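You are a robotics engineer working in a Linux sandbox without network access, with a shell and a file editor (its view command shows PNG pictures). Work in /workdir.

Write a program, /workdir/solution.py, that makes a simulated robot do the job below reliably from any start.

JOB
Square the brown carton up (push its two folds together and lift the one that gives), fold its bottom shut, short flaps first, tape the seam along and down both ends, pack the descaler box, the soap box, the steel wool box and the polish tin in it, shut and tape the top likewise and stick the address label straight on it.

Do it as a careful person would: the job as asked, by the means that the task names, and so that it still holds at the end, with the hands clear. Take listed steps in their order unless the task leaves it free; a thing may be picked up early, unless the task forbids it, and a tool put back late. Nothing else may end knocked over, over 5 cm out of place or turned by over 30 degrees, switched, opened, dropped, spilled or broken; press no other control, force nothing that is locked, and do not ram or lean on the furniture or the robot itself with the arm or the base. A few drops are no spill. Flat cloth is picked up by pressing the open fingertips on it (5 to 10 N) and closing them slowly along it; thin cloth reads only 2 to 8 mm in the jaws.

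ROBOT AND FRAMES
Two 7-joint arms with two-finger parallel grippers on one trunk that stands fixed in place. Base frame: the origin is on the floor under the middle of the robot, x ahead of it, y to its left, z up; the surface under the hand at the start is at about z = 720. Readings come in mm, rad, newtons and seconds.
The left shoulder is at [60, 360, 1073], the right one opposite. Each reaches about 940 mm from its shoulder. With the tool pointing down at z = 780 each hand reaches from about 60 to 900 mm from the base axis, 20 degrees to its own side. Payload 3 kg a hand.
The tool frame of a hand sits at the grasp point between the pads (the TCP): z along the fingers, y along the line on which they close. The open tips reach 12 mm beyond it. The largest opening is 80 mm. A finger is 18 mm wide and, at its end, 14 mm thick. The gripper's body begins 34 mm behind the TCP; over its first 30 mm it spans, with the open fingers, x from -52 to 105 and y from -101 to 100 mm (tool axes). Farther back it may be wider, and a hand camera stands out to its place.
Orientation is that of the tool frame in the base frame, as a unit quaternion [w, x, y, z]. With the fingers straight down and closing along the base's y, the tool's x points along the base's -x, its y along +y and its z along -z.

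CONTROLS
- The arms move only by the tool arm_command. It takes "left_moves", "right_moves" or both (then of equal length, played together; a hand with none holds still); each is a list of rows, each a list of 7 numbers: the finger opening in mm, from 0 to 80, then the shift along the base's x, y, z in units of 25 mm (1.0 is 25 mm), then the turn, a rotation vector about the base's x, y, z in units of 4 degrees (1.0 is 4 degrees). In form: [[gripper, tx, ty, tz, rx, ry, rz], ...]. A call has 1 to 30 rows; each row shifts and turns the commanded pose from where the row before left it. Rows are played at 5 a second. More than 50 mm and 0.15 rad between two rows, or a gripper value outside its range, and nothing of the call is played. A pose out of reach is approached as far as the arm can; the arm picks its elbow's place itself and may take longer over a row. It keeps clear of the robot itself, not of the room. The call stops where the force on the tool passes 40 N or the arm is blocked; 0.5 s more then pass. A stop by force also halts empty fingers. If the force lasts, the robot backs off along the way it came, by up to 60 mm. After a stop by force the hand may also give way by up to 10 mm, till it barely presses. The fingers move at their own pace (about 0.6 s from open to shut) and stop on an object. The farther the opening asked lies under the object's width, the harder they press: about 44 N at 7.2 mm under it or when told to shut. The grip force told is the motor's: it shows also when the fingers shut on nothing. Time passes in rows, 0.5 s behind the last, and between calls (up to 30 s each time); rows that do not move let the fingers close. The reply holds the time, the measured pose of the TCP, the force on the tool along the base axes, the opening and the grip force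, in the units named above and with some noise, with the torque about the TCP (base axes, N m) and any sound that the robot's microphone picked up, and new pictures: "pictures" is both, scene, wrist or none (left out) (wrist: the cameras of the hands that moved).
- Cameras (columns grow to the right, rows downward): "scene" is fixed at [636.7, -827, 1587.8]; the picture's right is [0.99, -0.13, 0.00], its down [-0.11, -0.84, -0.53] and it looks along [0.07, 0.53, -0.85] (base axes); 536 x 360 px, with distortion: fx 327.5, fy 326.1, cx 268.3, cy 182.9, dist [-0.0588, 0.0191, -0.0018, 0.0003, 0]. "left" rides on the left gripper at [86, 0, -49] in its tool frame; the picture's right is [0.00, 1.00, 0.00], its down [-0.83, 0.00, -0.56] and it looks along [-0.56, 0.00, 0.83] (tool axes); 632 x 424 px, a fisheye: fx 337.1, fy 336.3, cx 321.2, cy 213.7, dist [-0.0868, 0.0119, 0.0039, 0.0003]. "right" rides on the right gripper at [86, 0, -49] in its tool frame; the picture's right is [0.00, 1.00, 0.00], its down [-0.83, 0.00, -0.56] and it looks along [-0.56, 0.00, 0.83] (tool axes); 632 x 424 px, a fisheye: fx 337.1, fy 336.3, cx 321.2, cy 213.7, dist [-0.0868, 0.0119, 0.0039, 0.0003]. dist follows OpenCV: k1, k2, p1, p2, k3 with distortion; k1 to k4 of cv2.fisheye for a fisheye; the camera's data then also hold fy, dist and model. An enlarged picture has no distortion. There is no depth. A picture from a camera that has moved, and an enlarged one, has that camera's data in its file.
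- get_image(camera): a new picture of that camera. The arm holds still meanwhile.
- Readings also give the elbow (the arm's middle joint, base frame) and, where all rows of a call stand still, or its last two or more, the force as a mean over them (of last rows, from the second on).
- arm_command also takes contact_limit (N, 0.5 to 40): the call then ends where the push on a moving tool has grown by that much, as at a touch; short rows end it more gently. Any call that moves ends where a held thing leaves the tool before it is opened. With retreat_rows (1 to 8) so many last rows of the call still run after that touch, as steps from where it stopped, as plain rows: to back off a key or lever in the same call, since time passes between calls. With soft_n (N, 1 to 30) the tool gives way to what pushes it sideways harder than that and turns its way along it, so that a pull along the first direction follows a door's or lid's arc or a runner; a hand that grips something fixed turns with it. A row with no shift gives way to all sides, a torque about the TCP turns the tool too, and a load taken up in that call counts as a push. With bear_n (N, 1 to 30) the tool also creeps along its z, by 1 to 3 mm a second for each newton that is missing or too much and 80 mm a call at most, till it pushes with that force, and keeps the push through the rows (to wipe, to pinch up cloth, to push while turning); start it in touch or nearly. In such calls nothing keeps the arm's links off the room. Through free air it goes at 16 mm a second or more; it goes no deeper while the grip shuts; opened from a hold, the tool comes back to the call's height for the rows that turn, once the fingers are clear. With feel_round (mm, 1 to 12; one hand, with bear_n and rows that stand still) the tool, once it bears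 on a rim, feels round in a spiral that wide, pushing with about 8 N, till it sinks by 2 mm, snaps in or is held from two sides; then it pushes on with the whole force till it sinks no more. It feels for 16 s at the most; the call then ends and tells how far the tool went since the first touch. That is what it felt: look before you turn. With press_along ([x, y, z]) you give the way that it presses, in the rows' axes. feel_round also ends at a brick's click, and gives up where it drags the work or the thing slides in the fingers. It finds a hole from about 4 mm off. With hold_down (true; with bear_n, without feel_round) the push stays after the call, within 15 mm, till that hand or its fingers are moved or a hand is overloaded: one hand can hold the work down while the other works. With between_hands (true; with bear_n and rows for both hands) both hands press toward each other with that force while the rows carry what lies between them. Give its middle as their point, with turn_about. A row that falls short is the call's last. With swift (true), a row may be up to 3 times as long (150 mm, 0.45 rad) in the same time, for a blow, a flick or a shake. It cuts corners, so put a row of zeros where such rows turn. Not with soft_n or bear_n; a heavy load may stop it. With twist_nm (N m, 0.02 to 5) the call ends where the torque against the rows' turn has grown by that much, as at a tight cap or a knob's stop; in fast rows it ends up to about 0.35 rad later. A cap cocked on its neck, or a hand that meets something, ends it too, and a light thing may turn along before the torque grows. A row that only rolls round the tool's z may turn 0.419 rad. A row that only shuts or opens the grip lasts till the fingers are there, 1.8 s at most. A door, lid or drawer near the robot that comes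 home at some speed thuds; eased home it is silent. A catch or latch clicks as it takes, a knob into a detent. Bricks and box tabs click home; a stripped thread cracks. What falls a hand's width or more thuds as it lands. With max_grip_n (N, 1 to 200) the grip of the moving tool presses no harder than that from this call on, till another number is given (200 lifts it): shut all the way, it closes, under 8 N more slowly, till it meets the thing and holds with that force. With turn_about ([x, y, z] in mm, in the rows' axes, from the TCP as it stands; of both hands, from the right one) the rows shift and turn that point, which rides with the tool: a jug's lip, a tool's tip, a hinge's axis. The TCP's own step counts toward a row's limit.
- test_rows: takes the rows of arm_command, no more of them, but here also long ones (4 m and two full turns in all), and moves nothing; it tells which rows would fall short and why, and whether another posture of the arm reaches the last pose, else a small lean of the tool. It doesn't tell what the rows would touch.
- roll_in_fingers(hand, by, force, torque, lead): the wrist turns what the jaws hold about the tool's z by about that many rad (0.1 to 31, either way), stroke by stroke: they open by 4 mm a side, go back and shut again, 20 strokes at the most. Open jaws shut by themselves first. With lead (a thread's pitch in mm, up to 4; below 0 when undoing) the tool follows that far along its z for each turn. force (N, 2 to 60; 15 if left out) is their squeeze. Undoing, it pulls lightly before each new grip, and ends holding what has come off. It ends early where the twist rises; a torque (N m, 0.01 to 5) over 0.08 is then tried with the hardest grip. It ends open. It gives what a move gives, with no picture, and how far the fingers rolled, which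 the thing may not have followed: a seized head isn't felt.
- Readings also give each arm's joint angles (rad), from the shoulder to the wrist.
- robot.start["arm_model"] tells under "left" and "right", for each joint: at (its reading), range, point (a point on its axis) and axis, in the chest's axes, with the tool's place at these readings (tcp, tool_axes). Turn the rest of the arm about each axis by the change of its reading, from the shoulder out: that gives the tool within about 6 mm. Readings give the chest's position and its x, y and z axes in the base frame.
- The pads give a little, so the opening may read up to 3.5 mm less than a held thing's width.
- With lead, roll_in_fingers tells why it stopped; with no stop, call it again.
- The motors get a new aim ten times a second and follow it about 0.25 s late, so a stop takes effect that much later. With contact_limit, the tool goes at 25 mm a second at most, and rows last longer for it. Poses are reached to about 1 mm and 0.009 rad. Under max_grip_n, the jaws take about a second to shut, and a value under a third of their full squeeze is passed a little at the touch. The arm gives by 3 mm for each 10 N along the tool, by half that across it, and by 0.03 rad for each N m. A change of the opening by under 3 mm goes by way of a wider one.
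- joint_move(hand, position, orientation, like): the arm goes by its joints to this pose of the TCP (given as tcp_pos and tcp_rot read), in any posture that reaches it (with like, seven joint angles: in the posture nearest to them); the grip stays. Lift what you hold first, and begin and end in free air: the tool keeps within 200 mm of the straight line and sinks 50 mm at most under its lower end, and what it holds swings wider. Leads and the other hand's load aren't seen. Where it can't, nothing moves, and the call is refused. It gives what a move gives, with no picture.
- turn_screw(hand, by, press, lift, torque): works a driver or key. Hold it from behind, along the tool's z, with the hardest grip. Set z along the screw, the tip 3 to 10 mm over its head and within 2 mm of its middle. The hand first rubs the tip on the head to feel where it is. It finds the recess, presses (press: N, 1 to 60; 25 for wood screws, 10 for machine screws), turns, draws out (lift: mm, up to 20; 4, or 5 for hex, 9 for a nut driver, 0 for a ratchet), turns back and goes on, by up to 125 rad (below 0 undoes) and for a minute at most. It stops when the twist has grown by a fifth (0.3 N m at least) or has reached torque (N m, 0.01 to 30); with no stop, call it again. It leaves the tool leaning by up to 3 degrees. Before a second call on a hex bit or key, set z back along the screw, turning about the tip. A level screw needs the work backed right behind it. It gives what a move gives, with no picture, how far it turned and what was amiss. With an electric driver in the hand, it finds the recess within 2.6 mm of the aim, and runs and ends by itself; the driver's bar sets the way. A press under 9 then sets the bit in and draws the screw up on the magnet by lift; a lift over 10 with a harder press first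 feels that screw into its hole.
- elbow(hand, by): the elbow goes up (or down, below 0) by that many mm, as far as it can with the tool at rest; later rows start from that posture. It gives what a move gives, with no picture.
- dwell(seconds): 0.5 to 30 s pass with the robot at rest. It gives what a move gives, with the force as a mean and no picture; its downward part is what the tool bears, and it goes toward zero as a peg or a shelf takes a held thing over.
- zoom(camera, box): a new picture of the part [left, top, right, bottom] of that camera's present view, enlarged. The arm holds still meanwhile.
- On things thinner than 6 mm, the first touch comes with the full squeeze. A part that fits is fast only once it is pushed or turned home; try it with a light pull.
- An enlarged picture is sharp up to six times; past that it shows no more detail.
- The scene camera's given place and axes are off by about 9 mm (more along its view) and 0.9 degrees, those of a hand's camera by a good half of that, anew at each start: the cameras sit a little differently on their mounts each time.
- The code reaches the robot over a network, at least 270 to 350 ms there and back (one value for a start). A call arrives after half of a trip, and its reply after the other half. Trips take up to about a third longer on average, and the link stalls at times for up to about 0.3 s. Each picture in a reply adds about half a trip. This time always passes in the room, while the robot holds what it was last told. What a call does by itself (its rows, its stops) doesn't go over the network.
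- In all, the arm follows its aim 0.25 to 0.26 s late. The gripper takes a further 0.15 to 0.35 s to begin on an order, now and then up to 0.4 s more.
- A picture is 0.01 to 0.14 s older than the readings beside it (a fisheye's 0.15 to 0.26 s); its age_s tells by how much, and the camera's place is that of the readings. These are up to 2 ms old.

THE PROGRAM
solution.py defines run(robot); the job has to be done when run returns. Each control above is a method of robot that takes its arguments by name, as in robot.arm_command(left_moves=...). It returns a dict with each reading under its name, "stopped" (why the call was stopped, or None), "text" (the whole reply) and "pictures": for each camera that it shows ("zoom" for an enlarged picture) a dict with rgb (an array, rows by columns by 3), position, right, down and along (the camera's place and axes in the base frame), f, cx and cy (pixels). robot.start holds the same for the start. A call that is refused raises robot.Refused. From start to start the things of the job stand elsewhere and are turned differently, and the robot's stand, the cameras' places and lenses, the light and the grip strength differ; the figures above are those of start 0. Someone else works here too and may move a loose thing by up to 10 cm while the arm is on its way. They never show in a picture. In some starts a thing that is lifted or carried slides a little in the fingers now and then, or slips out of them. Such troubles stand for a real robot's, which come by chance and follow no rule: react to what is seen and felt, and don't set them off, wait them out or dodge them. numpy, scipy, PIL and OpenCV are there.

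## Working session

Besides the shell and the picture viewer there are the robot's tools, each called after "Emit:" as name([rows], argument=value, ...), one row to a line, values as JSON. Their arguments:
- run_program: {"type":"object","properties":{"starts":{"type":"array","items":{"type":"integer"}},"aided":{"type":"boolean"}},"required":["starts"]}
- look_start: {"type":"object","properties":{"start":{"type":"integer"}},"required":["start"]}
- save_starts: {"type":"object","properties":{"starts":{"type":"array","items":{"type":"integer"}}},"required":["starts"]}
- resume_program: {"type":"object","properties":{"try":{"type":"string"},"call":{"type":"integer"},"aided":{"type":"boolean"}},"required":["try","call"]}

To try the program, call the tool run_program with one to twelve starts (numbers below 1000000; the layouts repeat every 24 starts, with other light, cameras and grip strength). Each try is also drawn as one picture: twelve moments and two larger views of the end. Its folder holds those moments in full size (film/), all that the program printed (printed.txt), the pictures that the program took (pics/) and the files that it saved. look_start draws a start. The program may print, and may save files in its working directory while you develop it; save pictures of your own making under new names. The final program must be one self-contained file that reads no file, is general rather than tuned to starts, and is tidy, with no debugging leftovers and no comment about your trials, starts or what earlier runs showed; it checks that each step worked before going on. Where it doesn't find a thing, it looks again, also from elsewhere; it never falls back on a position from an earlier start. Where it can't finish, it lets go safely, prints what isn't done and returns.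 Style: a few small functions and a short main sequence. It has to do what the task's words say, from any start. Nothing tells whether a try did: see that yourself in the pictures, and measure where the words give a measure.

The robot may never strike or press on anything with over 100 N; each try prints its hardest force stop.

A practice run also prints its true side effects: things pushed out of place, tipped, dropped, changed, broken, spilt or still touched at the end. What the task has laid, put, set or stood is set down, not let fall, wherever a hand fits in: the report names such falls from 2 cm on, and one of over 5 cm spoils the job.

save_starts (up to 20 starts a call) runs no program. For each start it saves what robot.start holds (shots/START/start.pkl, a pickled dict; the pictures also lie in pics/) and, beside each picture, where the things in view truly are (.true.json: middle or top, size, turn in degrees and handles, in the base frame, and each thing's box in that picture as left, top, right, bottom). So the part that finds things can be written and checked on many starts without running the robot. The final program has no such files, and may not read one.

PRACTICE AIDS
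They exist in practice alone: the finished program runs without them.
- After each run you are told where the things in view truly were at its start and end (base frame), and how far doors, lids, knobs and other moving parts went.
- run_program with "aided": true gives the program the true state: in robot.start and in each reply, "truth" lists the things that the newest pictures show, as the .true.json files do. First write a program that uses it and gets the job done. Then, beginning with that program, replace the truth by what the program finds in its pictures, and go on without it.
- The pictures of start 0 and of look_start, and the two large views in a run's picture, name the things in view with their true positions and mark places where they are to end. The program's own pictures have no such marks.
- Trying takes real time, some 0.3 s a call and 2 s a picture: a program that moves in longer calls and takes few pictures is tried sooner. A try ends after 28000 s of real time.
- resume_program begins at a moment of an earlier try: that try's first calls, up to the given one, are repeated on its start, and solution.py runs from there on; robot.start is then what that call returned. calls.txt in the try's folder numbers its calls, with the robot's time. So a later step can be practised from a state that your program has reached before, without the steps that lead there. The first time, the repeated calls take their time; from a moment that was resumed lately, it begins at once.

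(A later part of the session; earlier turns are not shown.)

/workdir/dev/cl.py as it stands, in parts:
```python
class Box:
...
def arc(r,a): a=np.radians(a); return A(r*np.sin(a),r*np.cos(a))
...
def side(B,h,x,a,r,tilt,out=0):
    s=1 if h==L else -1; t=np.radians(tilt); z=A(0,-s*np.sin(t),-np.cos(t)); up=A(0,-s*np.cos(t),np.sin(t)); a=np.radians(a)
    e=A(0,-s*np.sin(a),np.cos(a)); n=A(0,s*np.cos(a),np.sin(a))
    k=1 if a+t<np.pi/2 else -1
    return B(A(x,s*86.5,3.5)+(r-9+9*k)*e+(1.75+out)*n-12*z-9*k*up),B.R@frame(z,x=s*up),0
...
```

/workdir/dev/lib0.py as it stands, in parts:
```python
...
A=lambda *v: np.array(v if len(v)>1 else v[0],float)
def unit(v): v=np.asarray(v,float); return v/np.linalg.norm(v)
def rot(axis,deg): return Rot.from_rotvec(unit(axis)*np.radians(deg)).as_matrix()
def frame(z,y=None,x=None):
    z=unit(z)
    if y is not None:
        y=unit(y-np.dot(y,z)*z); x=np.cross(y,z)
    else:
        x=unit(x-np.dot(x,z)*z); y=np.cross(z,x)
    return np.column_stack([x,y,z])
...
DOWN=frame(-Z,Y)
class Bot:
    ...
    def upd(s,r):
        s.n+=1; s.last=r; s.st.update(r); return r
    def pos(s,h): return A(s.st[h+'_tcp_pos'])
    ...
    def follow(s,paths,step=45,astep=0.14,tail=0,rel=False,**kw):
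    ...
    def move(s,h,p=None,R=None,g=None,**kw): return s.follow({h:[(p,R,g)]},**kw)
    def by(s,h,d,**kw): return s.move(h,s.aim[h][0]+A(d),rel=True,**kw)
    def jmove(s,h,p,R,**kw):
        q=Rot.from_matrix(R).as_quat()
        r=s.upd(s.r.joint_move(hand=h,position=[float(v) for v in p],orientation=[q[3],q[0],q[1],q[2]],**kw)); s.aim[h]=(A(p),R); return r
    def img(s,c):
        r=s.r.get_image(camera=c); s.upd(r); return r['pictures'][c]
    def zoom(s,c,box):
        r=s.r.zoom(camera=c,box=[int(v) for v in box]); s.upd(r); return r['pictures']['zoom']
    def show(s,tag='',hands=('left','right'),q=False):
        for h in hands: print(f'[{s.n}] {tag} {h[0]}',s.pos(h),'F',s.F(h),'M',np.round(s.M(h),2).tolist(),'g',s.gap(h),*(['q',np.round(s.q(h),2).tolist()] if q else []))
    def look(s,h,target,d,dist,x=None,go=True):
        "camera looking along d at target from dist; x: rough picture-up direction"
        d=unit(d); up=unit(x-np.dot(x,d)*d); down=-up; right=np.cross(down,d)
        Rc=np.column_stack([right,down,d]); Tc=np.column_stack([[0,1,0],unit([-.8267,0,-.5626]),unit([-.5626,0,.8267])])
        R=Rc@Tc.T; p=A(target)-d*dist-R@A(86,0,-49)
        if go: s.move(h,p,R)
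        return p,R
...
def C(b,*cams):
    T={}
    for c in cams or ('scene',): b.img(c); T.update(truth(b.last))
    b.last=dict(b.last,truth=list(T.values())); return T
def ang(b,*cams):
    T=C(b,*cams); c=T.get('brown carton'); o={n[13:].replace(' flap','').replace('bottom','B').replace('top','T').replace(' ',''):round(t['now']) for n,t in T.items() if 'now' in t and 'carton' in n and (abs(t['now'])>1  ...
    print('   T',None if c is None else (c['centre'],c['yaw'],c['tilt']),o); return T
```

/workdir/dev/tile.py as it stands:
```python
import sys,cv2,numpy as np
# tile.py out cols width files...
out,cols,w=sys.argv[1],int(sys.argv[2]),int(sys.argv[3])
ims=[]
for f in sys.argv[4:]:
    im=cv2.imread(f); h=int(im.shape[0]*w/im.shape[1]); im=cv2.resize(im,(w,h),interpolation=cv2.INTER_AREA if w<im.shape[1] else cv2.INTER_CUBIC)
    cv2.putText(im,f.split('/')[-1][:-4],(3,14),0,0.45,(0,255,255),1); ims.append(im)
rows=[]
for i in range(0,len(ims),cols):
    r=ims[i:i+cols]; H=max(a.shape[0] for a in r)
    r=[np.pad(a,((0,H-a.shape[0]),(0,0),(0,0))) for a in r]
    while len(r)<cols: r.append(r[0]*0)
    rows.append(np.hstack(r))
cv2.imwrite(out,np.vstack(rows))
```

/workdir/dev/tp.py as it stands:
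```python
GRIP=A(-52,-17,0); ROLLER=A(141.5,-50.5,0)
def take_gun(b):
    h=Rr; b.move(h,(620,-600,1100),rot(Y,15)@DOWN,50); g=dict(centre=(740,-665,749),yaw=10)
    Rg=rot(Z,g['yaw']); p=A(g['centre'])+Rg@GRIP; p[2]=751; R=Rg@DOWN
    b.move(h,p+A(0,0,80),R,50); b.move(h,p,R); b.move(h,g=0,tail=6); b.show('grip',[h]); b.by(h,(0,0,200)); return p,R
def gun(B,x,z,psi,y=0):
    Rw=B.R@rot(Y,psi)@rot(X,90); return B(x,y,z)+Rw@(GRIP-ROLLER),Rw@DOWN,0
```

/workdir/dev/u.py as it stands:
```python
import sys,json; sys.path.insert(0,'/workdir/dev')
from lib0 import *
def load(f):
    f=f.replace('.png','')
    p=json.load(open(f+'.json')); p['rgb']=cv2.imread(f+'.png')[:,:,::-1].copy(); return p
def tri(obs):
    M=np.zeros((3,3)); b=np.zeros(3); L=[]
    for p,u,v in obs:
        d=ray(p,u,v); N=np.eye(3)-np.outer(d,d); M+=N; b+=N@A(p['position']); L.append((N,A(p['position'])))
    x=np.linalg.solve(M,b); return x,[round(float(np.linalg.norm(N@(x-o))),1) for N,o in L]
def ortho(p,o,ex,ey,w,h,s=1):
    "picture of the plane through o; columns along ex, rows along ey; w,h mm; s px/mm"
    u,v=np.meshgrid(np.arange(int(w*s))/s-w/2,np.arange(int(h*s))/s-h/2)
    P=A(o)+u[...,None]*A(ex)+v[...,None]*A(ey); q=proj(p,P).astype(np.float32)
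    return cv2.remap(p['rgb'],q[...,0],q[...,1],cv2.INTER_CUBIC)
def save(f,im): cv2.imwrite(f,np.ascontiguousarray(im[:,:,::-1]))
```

View /workdir/view/a.png

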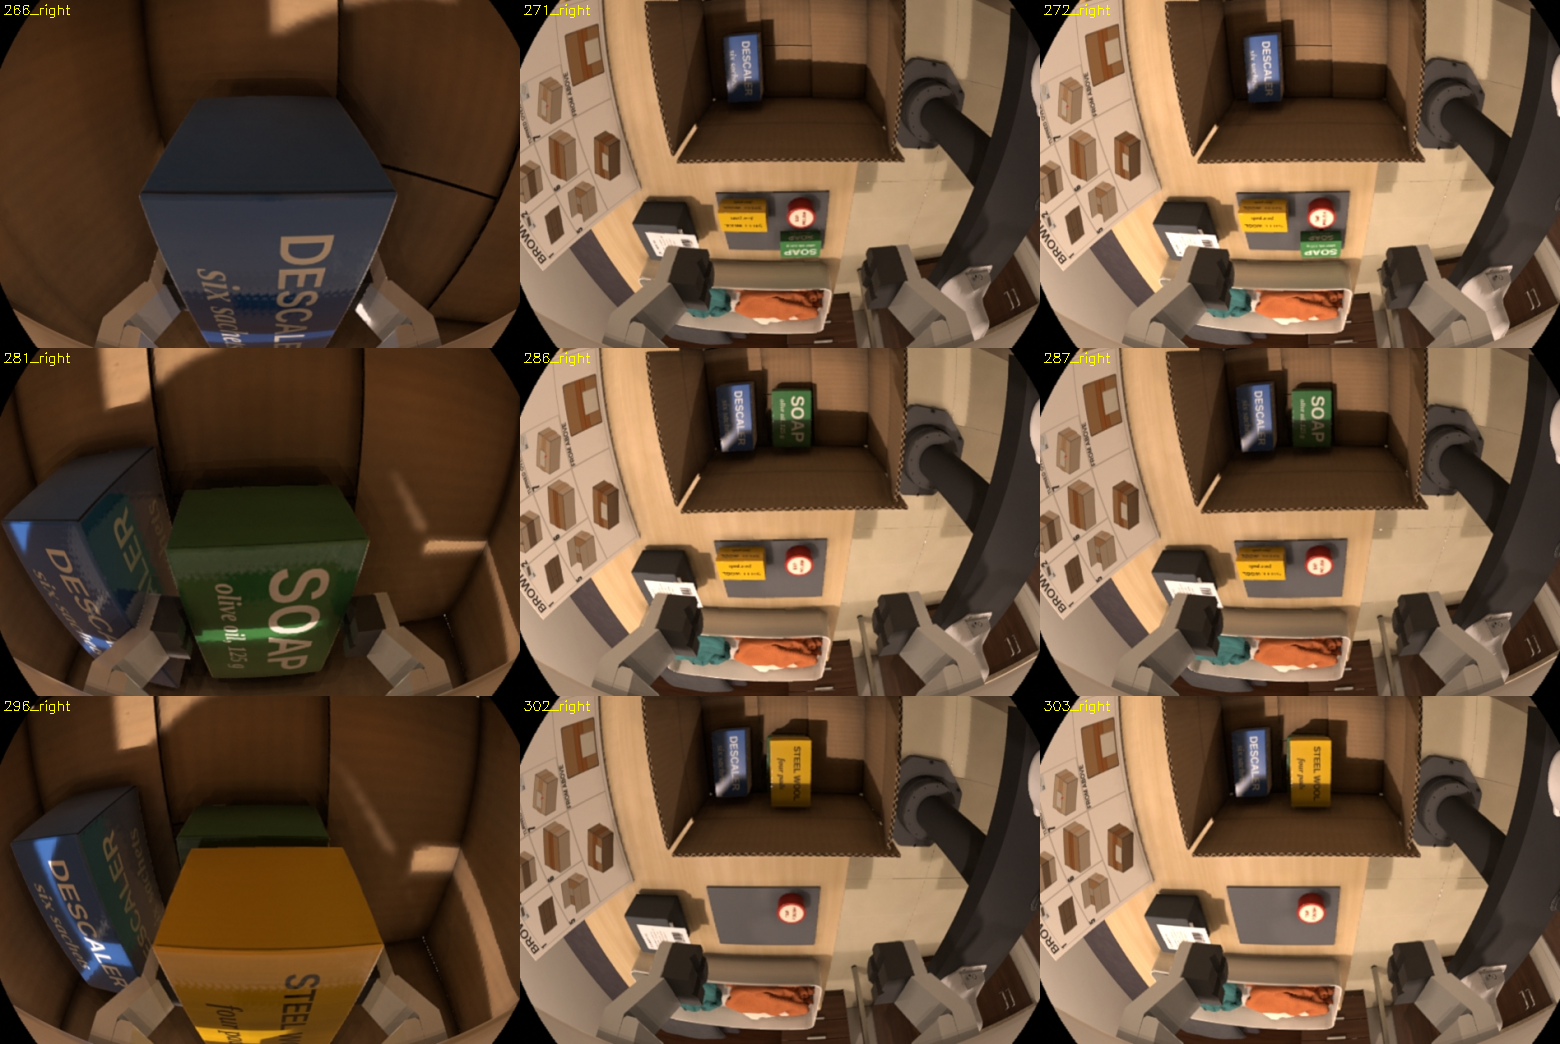

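```bash
cd /workdir
cp dev/e1.py dev/pack1.py
cat > dev/e1.py <<'EOF'
def run(robot):
    b=Bot(robot); h=Rr
    RA=frame(-Z,x=-Y); p=A(560,-250,980)
    b.move(h,p,RA,54)
    P,R=b.look(L,p+Z*110,A(0,-1,-.12),400,x=Z,go=False); b.jmove(L,P,R,like=[0.48,0.75,0.32,1.46,1.4,0.57,1.4]); b.show('j',q=1)
    b.img(L); b.zoom(L,(196,40,446,380))
    b.move(h,p,rot(Y,-25)@RA,54); b.img(L); b.show('t',[h],1)
    b.move(h,p,DOWN,0); b.img(L); b.show('t',[h],1)
EOF
cat dev/lib0.py dev/cl.py dev/tp.py dev/e1.py > solution.py
python3 - <<'EOF'
import json,glob
for s in range(22):
    T={}
    for f in glob.glob(f'shots/{s}/pics/000_*.true.json'):
        for t in json.load(open(f))['things']: T[t['name']]=t
    o=f'{s:2d}'
    for n,k in (('wash basket','B'),('grey board','G'),('label feeder','F'),('descaler box','D'),('soap box','S'),('steel wool box','W'),('polish tin','T')):
        t=T.get(n)
        o+=f" {k}:"+('-' if not t else '%d,%d,%d'%(*t.get('centre',t.get('top'))[:2],t.get('yaw',0)))
    print(o, T['wash basket']['size'] if 'wash basket' in T else '')
print(sorted(T))
EOF
```

```text
 0 B:800,205,-90 G:689,-125,83 F:900,-69,-79 D:629,-163,173 S:738,-177,173 W:641,-71,173 T:750,-85,83 [290.0, 500.0, 85.0]
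 1 B:- G:661,23,100 F:- D:615,-31,-170 S:723,-12,-170 W:599,60,-170 T:708,79,100 
 2 B:- G:674,11,-86 F:885,30,-71 D:725,60,4 S:616,52,4 W:732,-32,4 T:622,-40,-86 
 3 B:800,305,-90 G:734,11,-12 F:933,74,-84 D:702,74,78 S:678,-33,78 W:792,54,78 T:768,-53,-12 [290.0, 500.0, 85.0]
 4 B:- G:- F:- D:725,-41,4 S:615,-49,4 W:732,-132,4 T:622,-141,-86 
 5 B:800,355,-90 G:686,54,-104 F:895,77,-90 D:751,84,-14 S:644,111,-14 W:728,-5,-14 T:622,22,-104 [290.0, 500.0, 85.0]
 6 B:- G:664,16,172 F:- D:701,-45,-98 S:717,64,-98 W:610,-31,-98 T:626,78,172 
 7 B:- G:679,93,-93 F:- D:736,135,-3 S:627,141,-3 W:731,43,-3 T:621,50,-93 
 8 B:800,305,-90 G:676,34,-95 F:- D:734,75,-5 S:625,84,-5 W:727,-17,-5 T:617,-8,-95 [290.0, 500.0, 85.0]
 9 B:800,355,-90 G:678,99,-95 F:- D:737,139,-5 S:627,148,-5 W:729,48,-5 T:620,56,-95 [290.0, 500.0, 85.0]
10 B:800,305,-90 G:698,30,-90 F:- D:753,75,0 S:643,76,0 W:753,-17,0 T:643,-16,-90 [290.0, 500.0, 85.0]
11 B:800,205,-90 G:696,-102,-78 F:- D:741,-46,12 S:633,-69,12 W:760,-137,12 T:652,-159,-78 [290.0, 500.0, 85.0]
12 B:- G:681,-5,100 F:- D:634,-58,-170 S:743,-40,-170 W:619,32,-170 T:727,51,100 
13 B:800,305,-90 G:682,29,-92 F:- D:739,72,-2 S:629,75,-2 W:736,-20,-2 T:626,-17,-92 [290.0, 500.0, 85.0]
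14 B:800,305,-90 G:705,-3,104 F:- D:663,-60,-166 S:770,-34,-166 W:641,29,-166 T:748,55,104 [290.0, 500.0, 85.0]
15 B:- G:716,-30,-88 F:- D:769,17,2 S:659,13,2 W:772,-75,2 T:662,-79,-88 
16 B:- G:- F:- D:749,-57,-97 S:762,52,-97 W:658,-46,-97 T:671,63,173 
17 B:- G:- F:- D:772,-13,-2 S:662,-8,-2 W:768,-105,-2 T:659,-100,-92 
18 B:800,255,-90 G:650,-28,-100 F:873,-73,-79 D:712,7,-10 S:604,26,-10 W:697,-84,-10 T:588,-65,-100 [290.0, 500.0, 85.0]
19 B:- G:679,23,-106 F:- D:745,51,-16 S:639,81,-16 W:720,-37,-16 T:614,-8,-106 
20 B:- G:680,25,-90 F:- D:735,70,0 S:625,70,0 W:735,-22,0 T:625,-22,-90 
21 B:- G:680,25,-90 F:- D:735,70,0 S:625,70,0 W:735,-22,0 T:625,-22,-90 
['address label', 'brown carton', 'brown carton back bottom flap', 'brown carton back top flap', 'brown carton back wall', 'brown carton front bottom flap', 'brown carton front top flap', 'brown carton inside', 'brown carton left bottom flap', 'brown carton left wall', 'descaler box', 'grey board', 'orange t-shirt', 'polish tin', 'soap box', 'steel wool box']
```

Emit:
run_program(starts=[21], aided=true)

```text
start 21: the program ran to its end; ended at 14 s after 8 calls; force stops 0; side effects: none; picture: runs/045_start21/film.png
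truly, at the start (base frame, mm): brown carton middle [710.0, -250.0, 722.0], turned -90.0 degrees; descaler box middle [735.0, 70.0, 751.0], turned 0.0 degrees; brown carton inside top [665.0, -250.0, 808.0], turned -90.0 degrees; soap box middle [625.0, 70.0, 742.0], turned 0.0 degrees; steel wool box middle [735.0, -22.0, 747.0], turned 0.0 degrees; polish tin middle [625.0, -22.0, 741.0], turned -90.0 degrees; address label middle [884.0, 25.0, 795.0], turned -90.0 degrees; brown carton back bottom flap middle [616.0, -420.0, 732.0], turned to 0.0 degrees (shut 90.0, open 0.0); brown carton back wall middle [710.0, -420.0, 732.0], turned to 178.0 degrees (shut 90.0, open 0.0); grey board middle [680.0, 25.0, 723.0], turned -90.0 degrees; brown carton front bottom flap middle [616.0, -250.0, 722.0], turned to 0.0 degrees (shut 90.0, open 0.0); brown carton left bottom flap middle [620.0, -215.0, 729.0], turned to 0.0 degrees (shut 90.0, open 0.0); brown carton left wall middle [710.0, -215.0, 729.0], turned to 2.0 degrees (shut 90.0, open 0.0); brown carton back top flap middle [804.0, -420.0, 732.0], turned to 0.0 degrees (shut 90.0, open 0.0); orange t-shirt middle [678.0, 315.0, 751.0]; brown carton front top flap middle [804.0, -250.0, 722.0], turned to 0.0 degrees (shut 90.0, open 0.0)
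truly, at the end (base frame, mm): descaler box middle [735.0, 70.0, 751.0], turned 0.0 degrees; brown carton inside top [665.0, -250.0, 808.0], turned -90.0 degrees; soap box middle [625.0, 70.0, 742.0], turned 0.0 degrees; steel wool box middle [735.0, -22.0, 747.0], turned 0.0 degrees; polish tin middle [625.0, -22.0, 741.0], turned -90.0 degrees; address label middle [884.0, 25.0, 795.0], turned -90.0 degrees; brown carton left bottom flap middle [620.0, -215.0, 729.0], turned to 0.0 degrees (shut 90.0, open 0.0); brown carton front bottom flap middle [616.0, -250.0, 722.0], turned to 0.0 degrees (shut 90.0, open 0.0); brown carton left wall middle [710.0, -215.0, 729.0], turned to 2.0 degrees (shut 90.0, open 0.0); brown carton back bottom flap middle [616.0, -420.0, 732.0], turned to 0.0 degrees (shut 90.0, open 0.0); brown carton back wall middle [710.0, -420.0, 732.0], turned to 178.0 degrees (shut 90.0, open 0.0); brown carton left top flap middle [800.0, -215.0, 729.0], turned to 0.0 degrees (shut 90.0, open 0.0); brown carton front top flap middle [804.0, -250.0, 722.0], turned to 0.0 degrees (shut 90.0, open 0.0); grey board middle [680.0, 25.0, 723.0], turned -90.0 degrees; brown carton back top flap middle [804.0, -420.0, 732.0], turned to 0.0 degrees (shut 90.0, open 0.0); orange t-shirt middle [678.0, 315.0, 751.0]
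truly, parts that move: brown carton back bottom flap turns from 90 (shut) to 0 (open) degrees: 0 at the start, 0 to 0 on the way, 0 at the end; brown carton back wall turns from 90 (shut) to 0 (open) degrees: 178 at the start, 178 to 178 on the way, 178 at the end; brown carton front bottom flap turns from 90 (shut) to 0 (open) degrees: 0 at the start, 0 to 0 on the way, 0 at the end; brown carton left bottom flap turns from 90 (shut) to 0 (open) degrees: 0 at the start, 0 to 0 on the way, 0 at the end; brown carton left wall turns from 90 (shut) to 0 (open) degrees: 2 at the start, 2 to 2 on the way, 2 at the end; brown carton back top flap turns from 90 (shut) to 0 (open) degrees: 0 at the start, 0 to 0 on the way, 0 at the end; brown carton front top flap turns from 90 (shut) to 0 (open) degrees: 0 at the start, 0 to 0 on the way, 0 at the end; brown carton left top flap turns from 90 (shut) to 0 (open) degrees: 0 at the start, 0 to 0 on the way, 0 at the end
[2] j l [ 559.7   64.1 1084.1] F [0.2 0.7 0. ] M [-0.01, 0.0, 0.0] g 80.1 q [-0.51, 0.47, 0.72, 2.22, 1.78, 1.65, 0.51]
[2] j r [ 560.3 -249.2  979.6] F [-0.5  0.5 -0.6] M [-0.01, 0.0, 0.03] g 53.9 q [0.1, 0.01, 0.12, 2.31, -0.0, 0.82, -1.35]
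[6] t r [ 559.5 -250.2  980.6] F [-0.2  0.6 -0.6] M [-0.02, -0.01, 0.02] g 53.9 q [0.05, -0.09, 0.15, 2.6, -0.32, 0.22, -1.08]
[8] t r [ 558.9 -250.9  979.2] F [ 0.4 -0.4  0. ] M [-0.02, 0.0, -0.04] g 0.1 q [0.01, 0.01, 0.2, 2.31, -0.0, 0.82, 0.22]
```

```bash
cd /workdir; ls runs/045_start21/pics; cat > dev/v1.py <<'EOF'
from u import *
import glob
F=sorted(glob.glob('/workdir/runs/045_start21/pics/*_left.png'))[1:]
out=[]
for f in F:
    p=load(f); s=1.6; im=ortho(p,(560,-250,968+150),-X,-Z,340,340,s).copy()
    for k in range(-150,151,50):
        cv2.line(im,(int((170+k)*s),0),(int((170+k)*s),im.shape[0]),(255,255,0),1)
    for k in range(0,320,20):
        y=int((320-k)*s); cv2.line(im,(0,y),(30 if k%100 else im.shape[1],y),(255,255,0),1); cv2.putText(im,str(k),(32,y+4),0,.4,(255,0,0),1)
    out.append(im)
save('/workdir/view/a.png',np.hstack(out))
EOF
cd dev; python3 v1.py
```

```text
000_left.json
000_left.png
000_right.json
000_right.png
000_scene.json
000_scene.png
004_left.json
004_left.png
005_zoom.json
005_zoom.png
007_left.json
007_left.png
010_left.json
010_left.png
```

View /workdir/view/a.png

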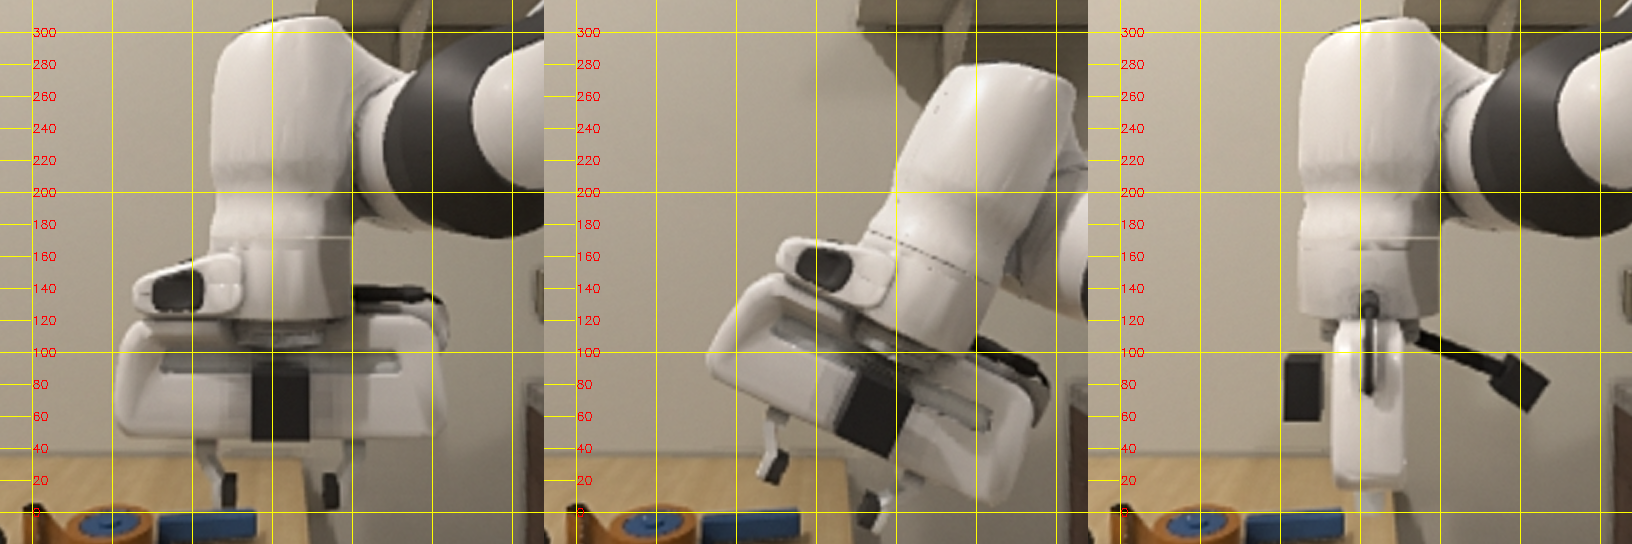

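```bash
cd /workdir
cat > dev/e1.py <<'EOF'
def gd(b,*c):
    T=C(b,*c)
    for n in ('descaler box','soap box','steel wool box','polish tin'):
        if n in T:
            t=T[n]; p=b.B.R.T@(A(t['centre'])-b.B.c)
            if abs(p[1])<100: print('     ',n,p,t.get('yaw'),t.get('tilt'))
def run(robot):
    b=Bot(robot); h=Rr; b.grip[L]=0; b.grip[h]=16
    RA=frame(-Z,x=-Y); RB=frame(-Z,x=Y)
    b.move(L,(450,300,1050),DOWN)
    def box():
        T=C(b,h); c=T['brown carton']; Rz=rot(Z,c['yaw']); b.B=Box(A(c['centre'])+Rz@A(3.3,-86.5,0),c['yaw'],818); print('box',b.B.c,c['yaw']); gd(b,h); return b.B
    G={'D':(735,70,50,45,0),'S':(625,70,32,54,0),'W':(735,-22,42,50,0),'T':(625,-22,31,54,0)}
    def pick(k,R,off,tip):
        x,y,hh,w,yaw=G[k]; z=R[:,2]; p=A(x,y,726+hh/2)+unit(R[:,0]*A(1,1,0))*off-z*(tip-hh/2+12)
        b.move(h,A(*(p-60*z)[:2],1000),R,w+18); b.move(h,p-z*60); b.move(h,p,contact_limit=5); b.show('at '+k,[h],1); b.move(h,g=0,tail=6,max_grip_n=25); b.show('grip',[h]); b.by(h,-20*z+Z*20,tail=2)
        t=C(b,h)[{'D':'descaler box','S':'soap box','W':'steel wool box','T':'polish tin'}[k]]; print('  inhand',b.R(h).T@(A(t['centre'])-b.pos(h)),t.get('tilt'),'want',(-off,0,tip-hh/2+12)); b.by(h,(0,0,230),tail=3); b.show('lift',[h])
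    def put(B,k,R,way):
        w=G[k][3]; P=[B(*p)-12*R[:,2] for p in way]
        b.move(h,A(*P[0][:2],max(P[0][2],1000)),R); b.follow({h:[(p,R,0) for p in P]},step=15); b.show('low',[h],1)
        b.by(h,(0,0,-14),contact_limit=3); b.show('touch',[h]); print('tips',B.R.T@(b.pos(h)+12*R[:,2]-B.c))
        b.move(h,g=w+8,tail=3); return P
    def out(B,R,P):
        b.follow({h:[(p,R,None) for p in P[::-1]]},step=15); b.move(h,B(0,0,270),B.R@RA)
    B=box()
    pick('W',DOWN,7,24); R=B.R@rot(Y,-6)@RA; P=put(B,'W',R,[(12,26.5,120),(12,26.5,20),(20,26.5,-91+24+6)])
    R=B.R@rot(Y,10)@RA; T=lambda x,z,R,g:(B(x,26.5,z)-12*R[:,2],R,g)
    b.follow({h:[T(14,-35,B.R@RA,58),T(0,-35,B.R@RA,0),T(-22,-35,R,0)]},tail=2); b.move(h,*T(-22,-64,R,0),contact_limit=3); b.show('beside',[h])
    b.follow({h:[T(12,-64,B.R@RA,0)]},step=5); b.show('pushed',[h]); b.follow({h:[T(12,-64,B.R@RA,g) for g in range(10,71,10)]},tail=3); b.show('opened',[h])
    b.follow({h:[T(6,-60,B.R@RA,60),T(6,120,B.R@RA,60)]},step=20); b.move(h,B(0,0,270),B.R@RA)
    B=box(); RP=rot(X,-10)@RB; pick('T',rot(Z,60)@RP,0,15); R=B.R@RP; out(B,R,put(B,'T',R,[(5,-41,120),(5,-41,-94.5+15+8)]))
    B=box(); pick('S',rot(X,17)@DOWN,11,16); R=B.R@RA; out(B,R,put(B,'S',R,[(5,26.5,120),(5,26.5,0),(0,26.5,-94.5+16+8)]))
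    B=box(); pick('D',rot(X,17)@DOWN,6,30); R=B.R@RA; out(B,R,put(B,'D',R,[(5,26.5,120),(5,26.5,20),(2,26.5,-94.5+32+30+8)]))
    box(); ang(b)
EOF
cat dev/lib0.py dev/cl.py dev/tp.py dev/e1.py > solution.py
```

```text
(no output)
```

Emit:
resume_program(try="044_start21", call=194, aided=true)

```text
start 21: the program ran to its end; ended at 527 s after 68 calls; force stops 0; side effects: none; picture: runs/046_start21/film.png
truly, at the start (base frame, mm): brown carton middle [710.0, -250.0, 722.0], turned -90.0 degrees; descaler box middle [735.0, 70.0, 751.0], turned 0.0 degrees; brown carton inside top [665.0, -250.0, 808.0], turned -90.0 degrees; soap box middle [625.0, 70.0, 742.0], turned 0.0 degrees; steel wool box middle [735.0, -22.0, 747.0], turned 0.0 degrees; polish tin middle [625.0, -22.0, 741.0], turned -90.0 degrees; address label middle [884.0, 25.0, 795.0], turned -90.0 degrees; brown carton back bottom flap middle [616.0, -420.0, 732.0], turned to 0.0 degrees (shut 90.0, open 0.0); brown carton back wall middle [710.0, -420.0, 732.0], turned to 178.0 degrees (shut 90.0, open 0.0); grey board middle [680.0, 25.0, 723.0], turned -90.0 degrees; brown carton front bottom flap middle [616.0, -250.0, 722.0], turned to 0.0 degrees (shut 90.0, open 0.0); brown carton left bottom flap middle [620.0, -215.0, 729.0], turned to 0.0 degrees (shut 90.0, open 0.0); brown carton left wall middle [710.0, -215.0, 729.0], turned to 2.0 degrees (shut 90.0, open 0.0); brown carton back top flap middle [804.0, -420.0, 732.0], turned to 0.0 degrees (shut 90.0, open 0.0); orange t-shirt middle [678.0, 315.0, 751.0]; brown carton front top flap middle [804.0, -250.0, 722.0], turned to 0.0 degrees (shut 90.0, open 0.0)
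truly, at the end (base frame, mm): brown carton middle [652.0, -242.0, 772.0], turned -2.0 degrees; descaler box middle [654.0, -300.0, 781.0], turned 88.0 degrees; soap box middle [658.0, -292.0, 740.0], turned 87.0 degrees; steel wool box middle [737.0, -297.0, 748.0], turned 90.0 degrees; polish tin middle [661.0, -369.0, 739.0], turned -151.0 degrees; address label middle [884.0, 25.0, 795.0], turned -90.0 degrees; brown carton front top flap middle [652.0, -242.0, 866.0], turned to -0.7 degrees (shut 90.0, open 0.0); brown carton back top flap middle [653.0, -417.0, 866.0], turned to -1.0 degrees (shut 90.0, open 0.0); brown carton left top flap middle [537.0, -325.0, 862.0], turned to 8.9 degrees (shut 90.0, open 0.0); brown carton right top flap middle [775.0, -333.0, 862.0], turned to -1.1 degrees (shut 90.0, open 0.0); brown carton back wall middle [653.0, -416.0, 772.0], turned to 92.2 degrees (shut 90.0, open 0.0); brown carton left wall middle [531.0, -325.0, 772.0], turned to 87.8 degrees (shut 90.0, open 0.0); brown carton right wall middle [774.0, -333.0, 772.0], turned to 87.8 degrees (shut 90.0, open 0.0); brown carton front bottom flap middle [651.0, -285.0, 722.0], turned to 90.1 degrees (shut 90.0, open 0.0); brown carton back bottom flap middle [654.0, -373.0, 722.0], turned to 90.1 degrees (shut 90.0, open 0.0); brown carton left bottom flap middle [574.0, -325.0, 726.0], turned to 89.8 degrees (shut 90.0, open 0.0)
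truly, parts that move: brown carton back bottom flap turns from 90 (shut) to 0 (open) degrees: 0 at the start, 0 to 90.2 on the way, 90.1 at the end; brown carton back wall turns from 90 (shut) to 0 (open) degrees: 178 at the start, 92.2 to 178 on the way, 92.2 at the end; brown carton front bottom flap turns from 90 (shut) to 0 (open) degrees: 0 at the start, 0 to 90.2 on the way, 90.1 at the end; brown carton left bottom flap turns from 90 (shut) to 0 (open) degrees: 0 at the start, 0 to 89.9 on the way, 89.8 at the end; brown carton left wall turns from 90 (shut) to 0 (open) degrees: 2 at the start, 2 to 87.8 on the way, 87.8 at the end; brown carton back top flap turns from 90 (shut) to 0 (open) degrees: 0 at the start, -1 to 0.1 on the way, -1 at the end; brown carton front top flap turns from 90 (shut) to 0 (open) degrees: 0 at the start, -0.7 to 0.1 on the way, -0.7 at the end; brown carton left top flap turns from 90 (shut) to 0 (open) degrees: 8.4 at the start, 8.4 to 8.9 on the way, 8.9 at the end
-0.3 10.4] 0 want (0, 0, 11.5)
[29] lift r [ 626.6  -20.4 1023.7] F [-0.3 -0.3 -1.9] M [0.0, 0.0, 0.02] g 52.7
[31] low r [ 657.8 -369.2  762.5] F [-0.7  0.1 -1.6] M [-0.01, -0.02, -0.02] g 52.7 q [0.02, 0.66, -0.02, 1.98, -0.33, 0.52, 1.88]
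  STOP 32 stopped in row 1 (right hand): the arm was blocked (forearm on something outside); the commanded pose is now t
[32] touch r [ 664.1 -370.9  762.2] F [ 0.   0.3 -0.5] M [0.03, 0.01, 0.03] g 52.7
tips [ 10.  -43.3 -67.6]
  TXT 33 ['the right forearm leant on something, up to 15 N']
  TXT 34 ['the right forearm leant on something, up to 18 N']
box [ 652.3 -328.6  818. ] -2.0
      steel wool box [ 83.6  34.5 -70. ] 90.0 0
      polish tin [ 10.1 -40.1 -79. ] -151.0 0
[40] at S r [614.8  68.2 754.3] F [ 0.6  0.5 -0.7] M [0.0, 0.03, 0.01] g 72.0 q [0.38, 0.9, 0.28, 1.67, 0.1, 0.44, 0.46]
[41] grip r [614.7  68.1 754. ] F [-0.5 -1.1 -0.3] M [0.03, 0.0, -0.03] g 57.9
  inhand [-10.5  -1.1  12.7] 0 want (-11, 0, 12.0)
[44] lift r [ 613.6   58.4 1023.7] F [ 0.   0.2 -1.8] M [-0.02, -0.01, 0.02] g 57.9
[46] low r [ 653.8 -301.9  760.5] F [ 0.   0.2 -1.3] M [-0.03, 0.03, 0.01] g 57.9 q [-0.12, 0.68, 0.2, 2.0, -0.27, 0.49, -1.25]
  STOP 47 touch
[47] touch r [ 653.6 -301.9  758.2] F [-0.4  0.  -0.4] M [0.03, 0.02, 0.02] g 57.8
tips [  0.4  26.7 -71.8]
box [ 652.3 -328.6  818. ] -2.0
      soap box [  4.4  36.7 -78. ] 87.0 0
      steel wool box [ 83.6  34.5 -70. ] 90.0 0
      polish tin [ 10.1 -40.1 -79. ] -151.0 0
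[55] at D r [729.9  67.3 763.9] F [ 0.9  0.5 -0.7] M [-0.03, 0.0, -0.02] g 62.0 q [0.39, 1.18, 0.23, 1.07, 0.08, 0.77, 0.41]
[56] grip r [730.2  67.3 765.4] F [-1.1  0.   3.1] M [-0.15, 0.06, 0.0] g 50.4
  inhand [ 0.5 -2.1 35.7] 18 want (-6, 0, 17.0)
[59] lift r [ 728.9   61.4 1035.3] F [-0.2  0.1 -1.4] M [-0.02, 0.02, 0.0] g 44.6
  SHORT 61 right 9 1 [-0.16, 0.56, 0.25, 2.03, -0.25, 0.56, -1.28]
[61] low r [ 655.5 -305.3  813.6] F [-0.6 -1.5 17.3] M [-0.01, 0.04, 0.0] g 44.3 q [-0.16, 0.56, 0.25, 2.03, -0.25, 0.56, -1.28]
  STOP 62 touch
[62] touch r [ 654.5 -305.4  812.7] F [ 0.5  0.5 -1.1] M [0.0, -0.04, 0.01] g 44.5
tips [  1.4  23.2 -17.3]
box [ 652.3 -328.6  818. ] -2.0
      descaler box [  0.7  28.6 -37. ] 88.0 0
      soap box [  4.4  36.7 -78. ] 87.0 0
      steel wool box [ 83.6  34.5 -70. ] 90.0 0
      polish tin [ 10.1 -40.1 -79. ] -151.0 0
   T ([652.0, -242.0, 772.0], -2.0, 90) {'leftT': 9, 'rightT': -1, 'backwall': 92, 'leftwall': 88, 'rightwall': 88, 'frontB': 90, 'backB': 90, 'leftB': 90}
```

```bash
cd /workdir; head -24 runs/046_start21/printed.txt | cut -c1-220; python3 dev/tile.py view/a.png 2 632 $(ls runs/046_start21/pics/*right.png | tail -6 | sed -n '1p;2p;4p;6p')
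```

```text
box [ 649.8 -329.5  818. ] -1.0
  SHORT 4 right 7 0 [0.32, 0.74, 0.22, 1.16, -0.16, 1.26, 0.54]
[6] at W r [729.6 -21.2 758.9] F [-0.3 -0.6  0.2] M [0.04, 0.01, 0.01] g 68.1 q [0.35, 1.08, 0.17, 1.2, -0.19, 0.88, 0.56]
[7] grip r [729.7 -21.5 758.7] F [ 0.4 -0.2  2.1] M [-0.06, -0.01, 0.04] g 49.6
  inhand [-5.  -0.2 11.6] 0 want (-7, 0, 15.0)
[10] lift r [ 728.   -21.8 1027.1] F [-0.1  0.3  0. ] M [-0.02, 0.0, 0.02] g 49.6
  TXT 12 ['the right forearm leant on something, up to 10 N']
[12] low r [ 667.3 -304.1  766.9] F [0.7 0.2 0.5] M [0.04, 0.03, 0.02] g 49.5 q [-0.13, 0.67, 0.2, 2.02, -0.35, 0.37, -1.22]
  STOP 13 stopped in row 1 (right hand): the arm was blocked (forearm on something outside); the commanded pose is now t
[13] touch r [ 671.4 -301.8  768.6] F [-0.4 -0.9 -0.1] M [0.0, -0.01, 0.02] g 49.5
tips [ 22.4  28.1 -61.3]
  TXT 14 ['the right forearm leant on something, up to 12 N']
  TXT 15 ['the right forearm leant on something, up to 9 N']
[16] beside r [ 630.6 -303.5  765.8] F [-1.  -0.3 -0.3] M [0.0, -0.02, -0.02] g 0.1
[17] pushed r [ 662.2 -302.7  765.3] F [-0.5 -0.9 -0.1] M [-0.01, 0.01, 0.01] g 0.1
[18] opened r [ 663.  -304.5  765.8] F [-0.5  0.1 -0.1] M [0.02, 0.04, 0.0] g 69.9
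box [ 654.8 -329.5  818. ] -1.0
      steel wool box [ 82.6  35.  -70. ] 90.0 0
[25] at T r [625.7 -19.6 751.8] F [-0.3  1.3  0.4] M [-0.04, -0.01, 0.0] g 71.9 q [0.38, 0.82, 0.18, 1.76, -0.57, 0.56, 1.51]
[26] grip r [626.  -20.  751.8] F [-0.6 -0.1 -0.4] M [-0.06, 0.01, -0.04] g 52.7
  inhand [ 1.5 -0.3 10.4] 0 want (0, 0, 11.5)
[29] lift r [ 626.6  -20.4 1023.7] F [-0.3 -0.3 -1.9] M [0.0, 0.0, 0.02] g 52.7
[31] low r [ 657.8 -369.2  762.5] F [-0.7  0.1 -1.6] M [-0.01, -0.02, -0.02] g 52.7 q [0.02, 0.66, -0.02, 1.98, -0.33, 0.52, 1.88]
  STOP 32 stopped in row 1 (right hand): the arm was blocked (forearm on something outside); the commanded pose is now t
```

View /workdir/view/a.png

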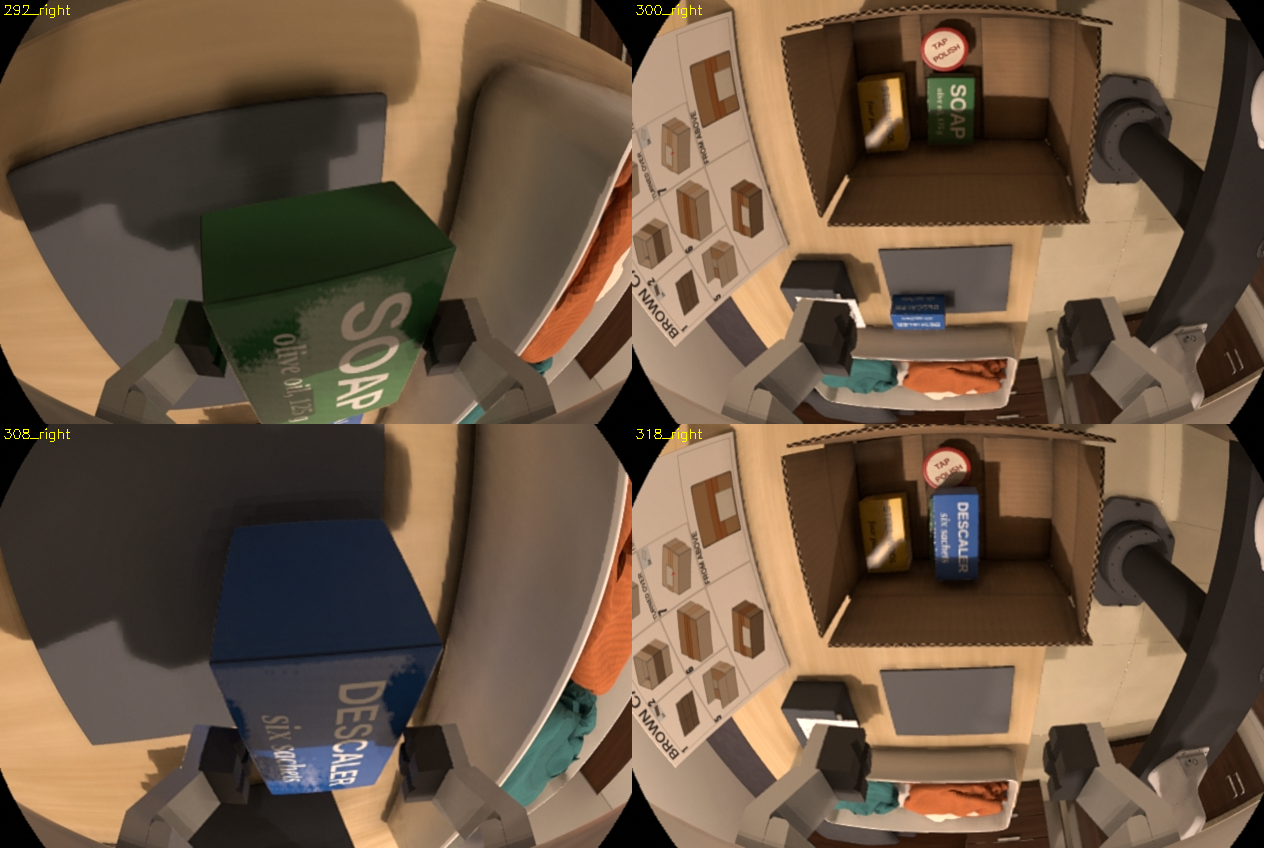

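```bash
cd /workdir; cp dev/e1.py dev/pack2.py
cat > dev/e1.py <<'EOF'
RB=frame(-Z,x=Y)
def short1(b,B,s,top=106,a0=0):
    h=Rr; R=B.R@RB; P=lambda u,w:B(s*(121.5-u),-26.5,w+12); u0,w0=arc(85,a0)
    b.move(h,P(u0,w0+12),R,0); b.by(h,(0,0,-25),contact_limit=4); dz=b.pos(h)[2]-P(0,w0)[2]; print('dz',dz)
    def Q(a):
        u,w=arc(85,a) if a<=90 else arc(71,a)+A(14,0)
        return P(u,w+np.interp(a,(a0,a0+10,a0+35,90),(dz-3.5,dz-3.5,0,1.75)))
    b.follow({h:[(Q(a),R,0) for a in np.linspace(a0,top,top//5)]},tail=2); b.show('p1',[h],1); ang(b)
    b.follow({h:[(Q(a),R,0) for a in np.linspace(top,45,8)[1:]]+[(Q(45)+Z*25,R,0)]},rel=True)
def short2(b,B,s,gf=22):
    h=Rr; R=B.R@RB; P=lambda u,w,g=80:(B(s*(121.5-u+g/2),-26.5,w+12),R,g)
    def Q(a):
        u,w=arc(76,a)-A(14,0) if a<=90 else arc(62,a)
        return P(u,w+1.75)
    b.move(h,*P(45,75),tail=2)
    b.follow({h:[Q(a) for a in np.linspace(50,133,12)]},tail=1); b.show('p2',[h]); ang(b)
    b.follow({h:[P(45,-40.5,g) for g in (72,64,56,50)]},tail=2,rel=True)
    S=[P(g-1.75,-40.5,g) for g in np.linspace(46,gf,5)]
    if b.follow({h:S},tail=1,rel=True)['stopped']: b.follow({h:S[-1:]},tail=1)
    b.upd(b.r.dwell(seconds=5)); b.show('sq',[h],1); ang(b)
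    b.follow({h:[P(g-1.75,-40.5,g) for g in np.linspace(gf+5,47,4)]+[P(45,-40.5,g) for g in (58,69,80)]},tail=1)
    b.follow({h:[Q(a) for a in np.linspace(133,80,6)]+[P(60,100)]},rel=True)
def run(robot):
    b=Bot(robot); h=Rr; b.grip[L]=0
    def box():
        T=ang(b); c=T['brown carton']; Rz=rot(Z,c['yaw']); return Box(A(c['centre'])+Rz@A(1,-86.5,0),c['yaw'],818)
    B=box(); b.move(L,g=0); p,R,_=side(B,L,-45,0,78,50,60); b.jmove(L,p+A(0,100,150),R,like=[0.48,0.75,0.32,1.46,1.08,0.57,1.4]); b.show('j',[L],1)
    b.move(h,B(0,0,200),B.R@DOWN); b.move(h,B(0,0,200),B.R@RB,0)
    short1(b,B,-1,a0=9); B=box(); short2(b,B,-1); B=box(); short1(b,B,1); B=box()
    R=B.R@rot(X,20)@RB
    def Q(a): u,w=arc(58,a); return B(121.5-u+14,-13,w+1.75+3)-12*R[:,2],R,0
    b.move(h,Q(45)[0]+Z*45,R); b.follow({h:[Q(a) for a in range(45,96,7)]},tail=2); b.show('hold',[h],1); B=box()
    b.move(L,*side(B,L,-45,0,78,50,60)); b.move(L,*side(B,L,-45,0,78,50,15),rel=True)
    b.follow({L:[side(B,L,-45,a,78,50) for a in range(0,46,5)]},rel=True,tail=2); b.show('45'); ang(b)
    b.follow({L:[side(B,L,-45,a,78,50) for a in range(50,91,5)]},rel=True,tail=2); b.show('90',q=1); B=box()
    b.move(L,bear_n=12,press_along=[0,0,-1],hold_down=True,tail=6); B=box()
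    b.by(h,(0,-12,40)); b.by(h,(30,-30,100)); ang(b)
    p,R,_=side(B,Rr,40,0,72,45,60); b.move(h,B(40,-170,200),B.R@DOWN); b.move(h,p+Z*70,R); b.move(h,p); b.show('r',[h],1)
    b.follow({h:[side(B,Rr,40,a,72,45) for a in range(-15,91,5)]},tail=2); b.show('90',q=1); ang(b)
EOF
cat dev/lib0.py dev/cl.py dev/tp.py dev/e1.py > solution.py
```

```text
(no output)
```

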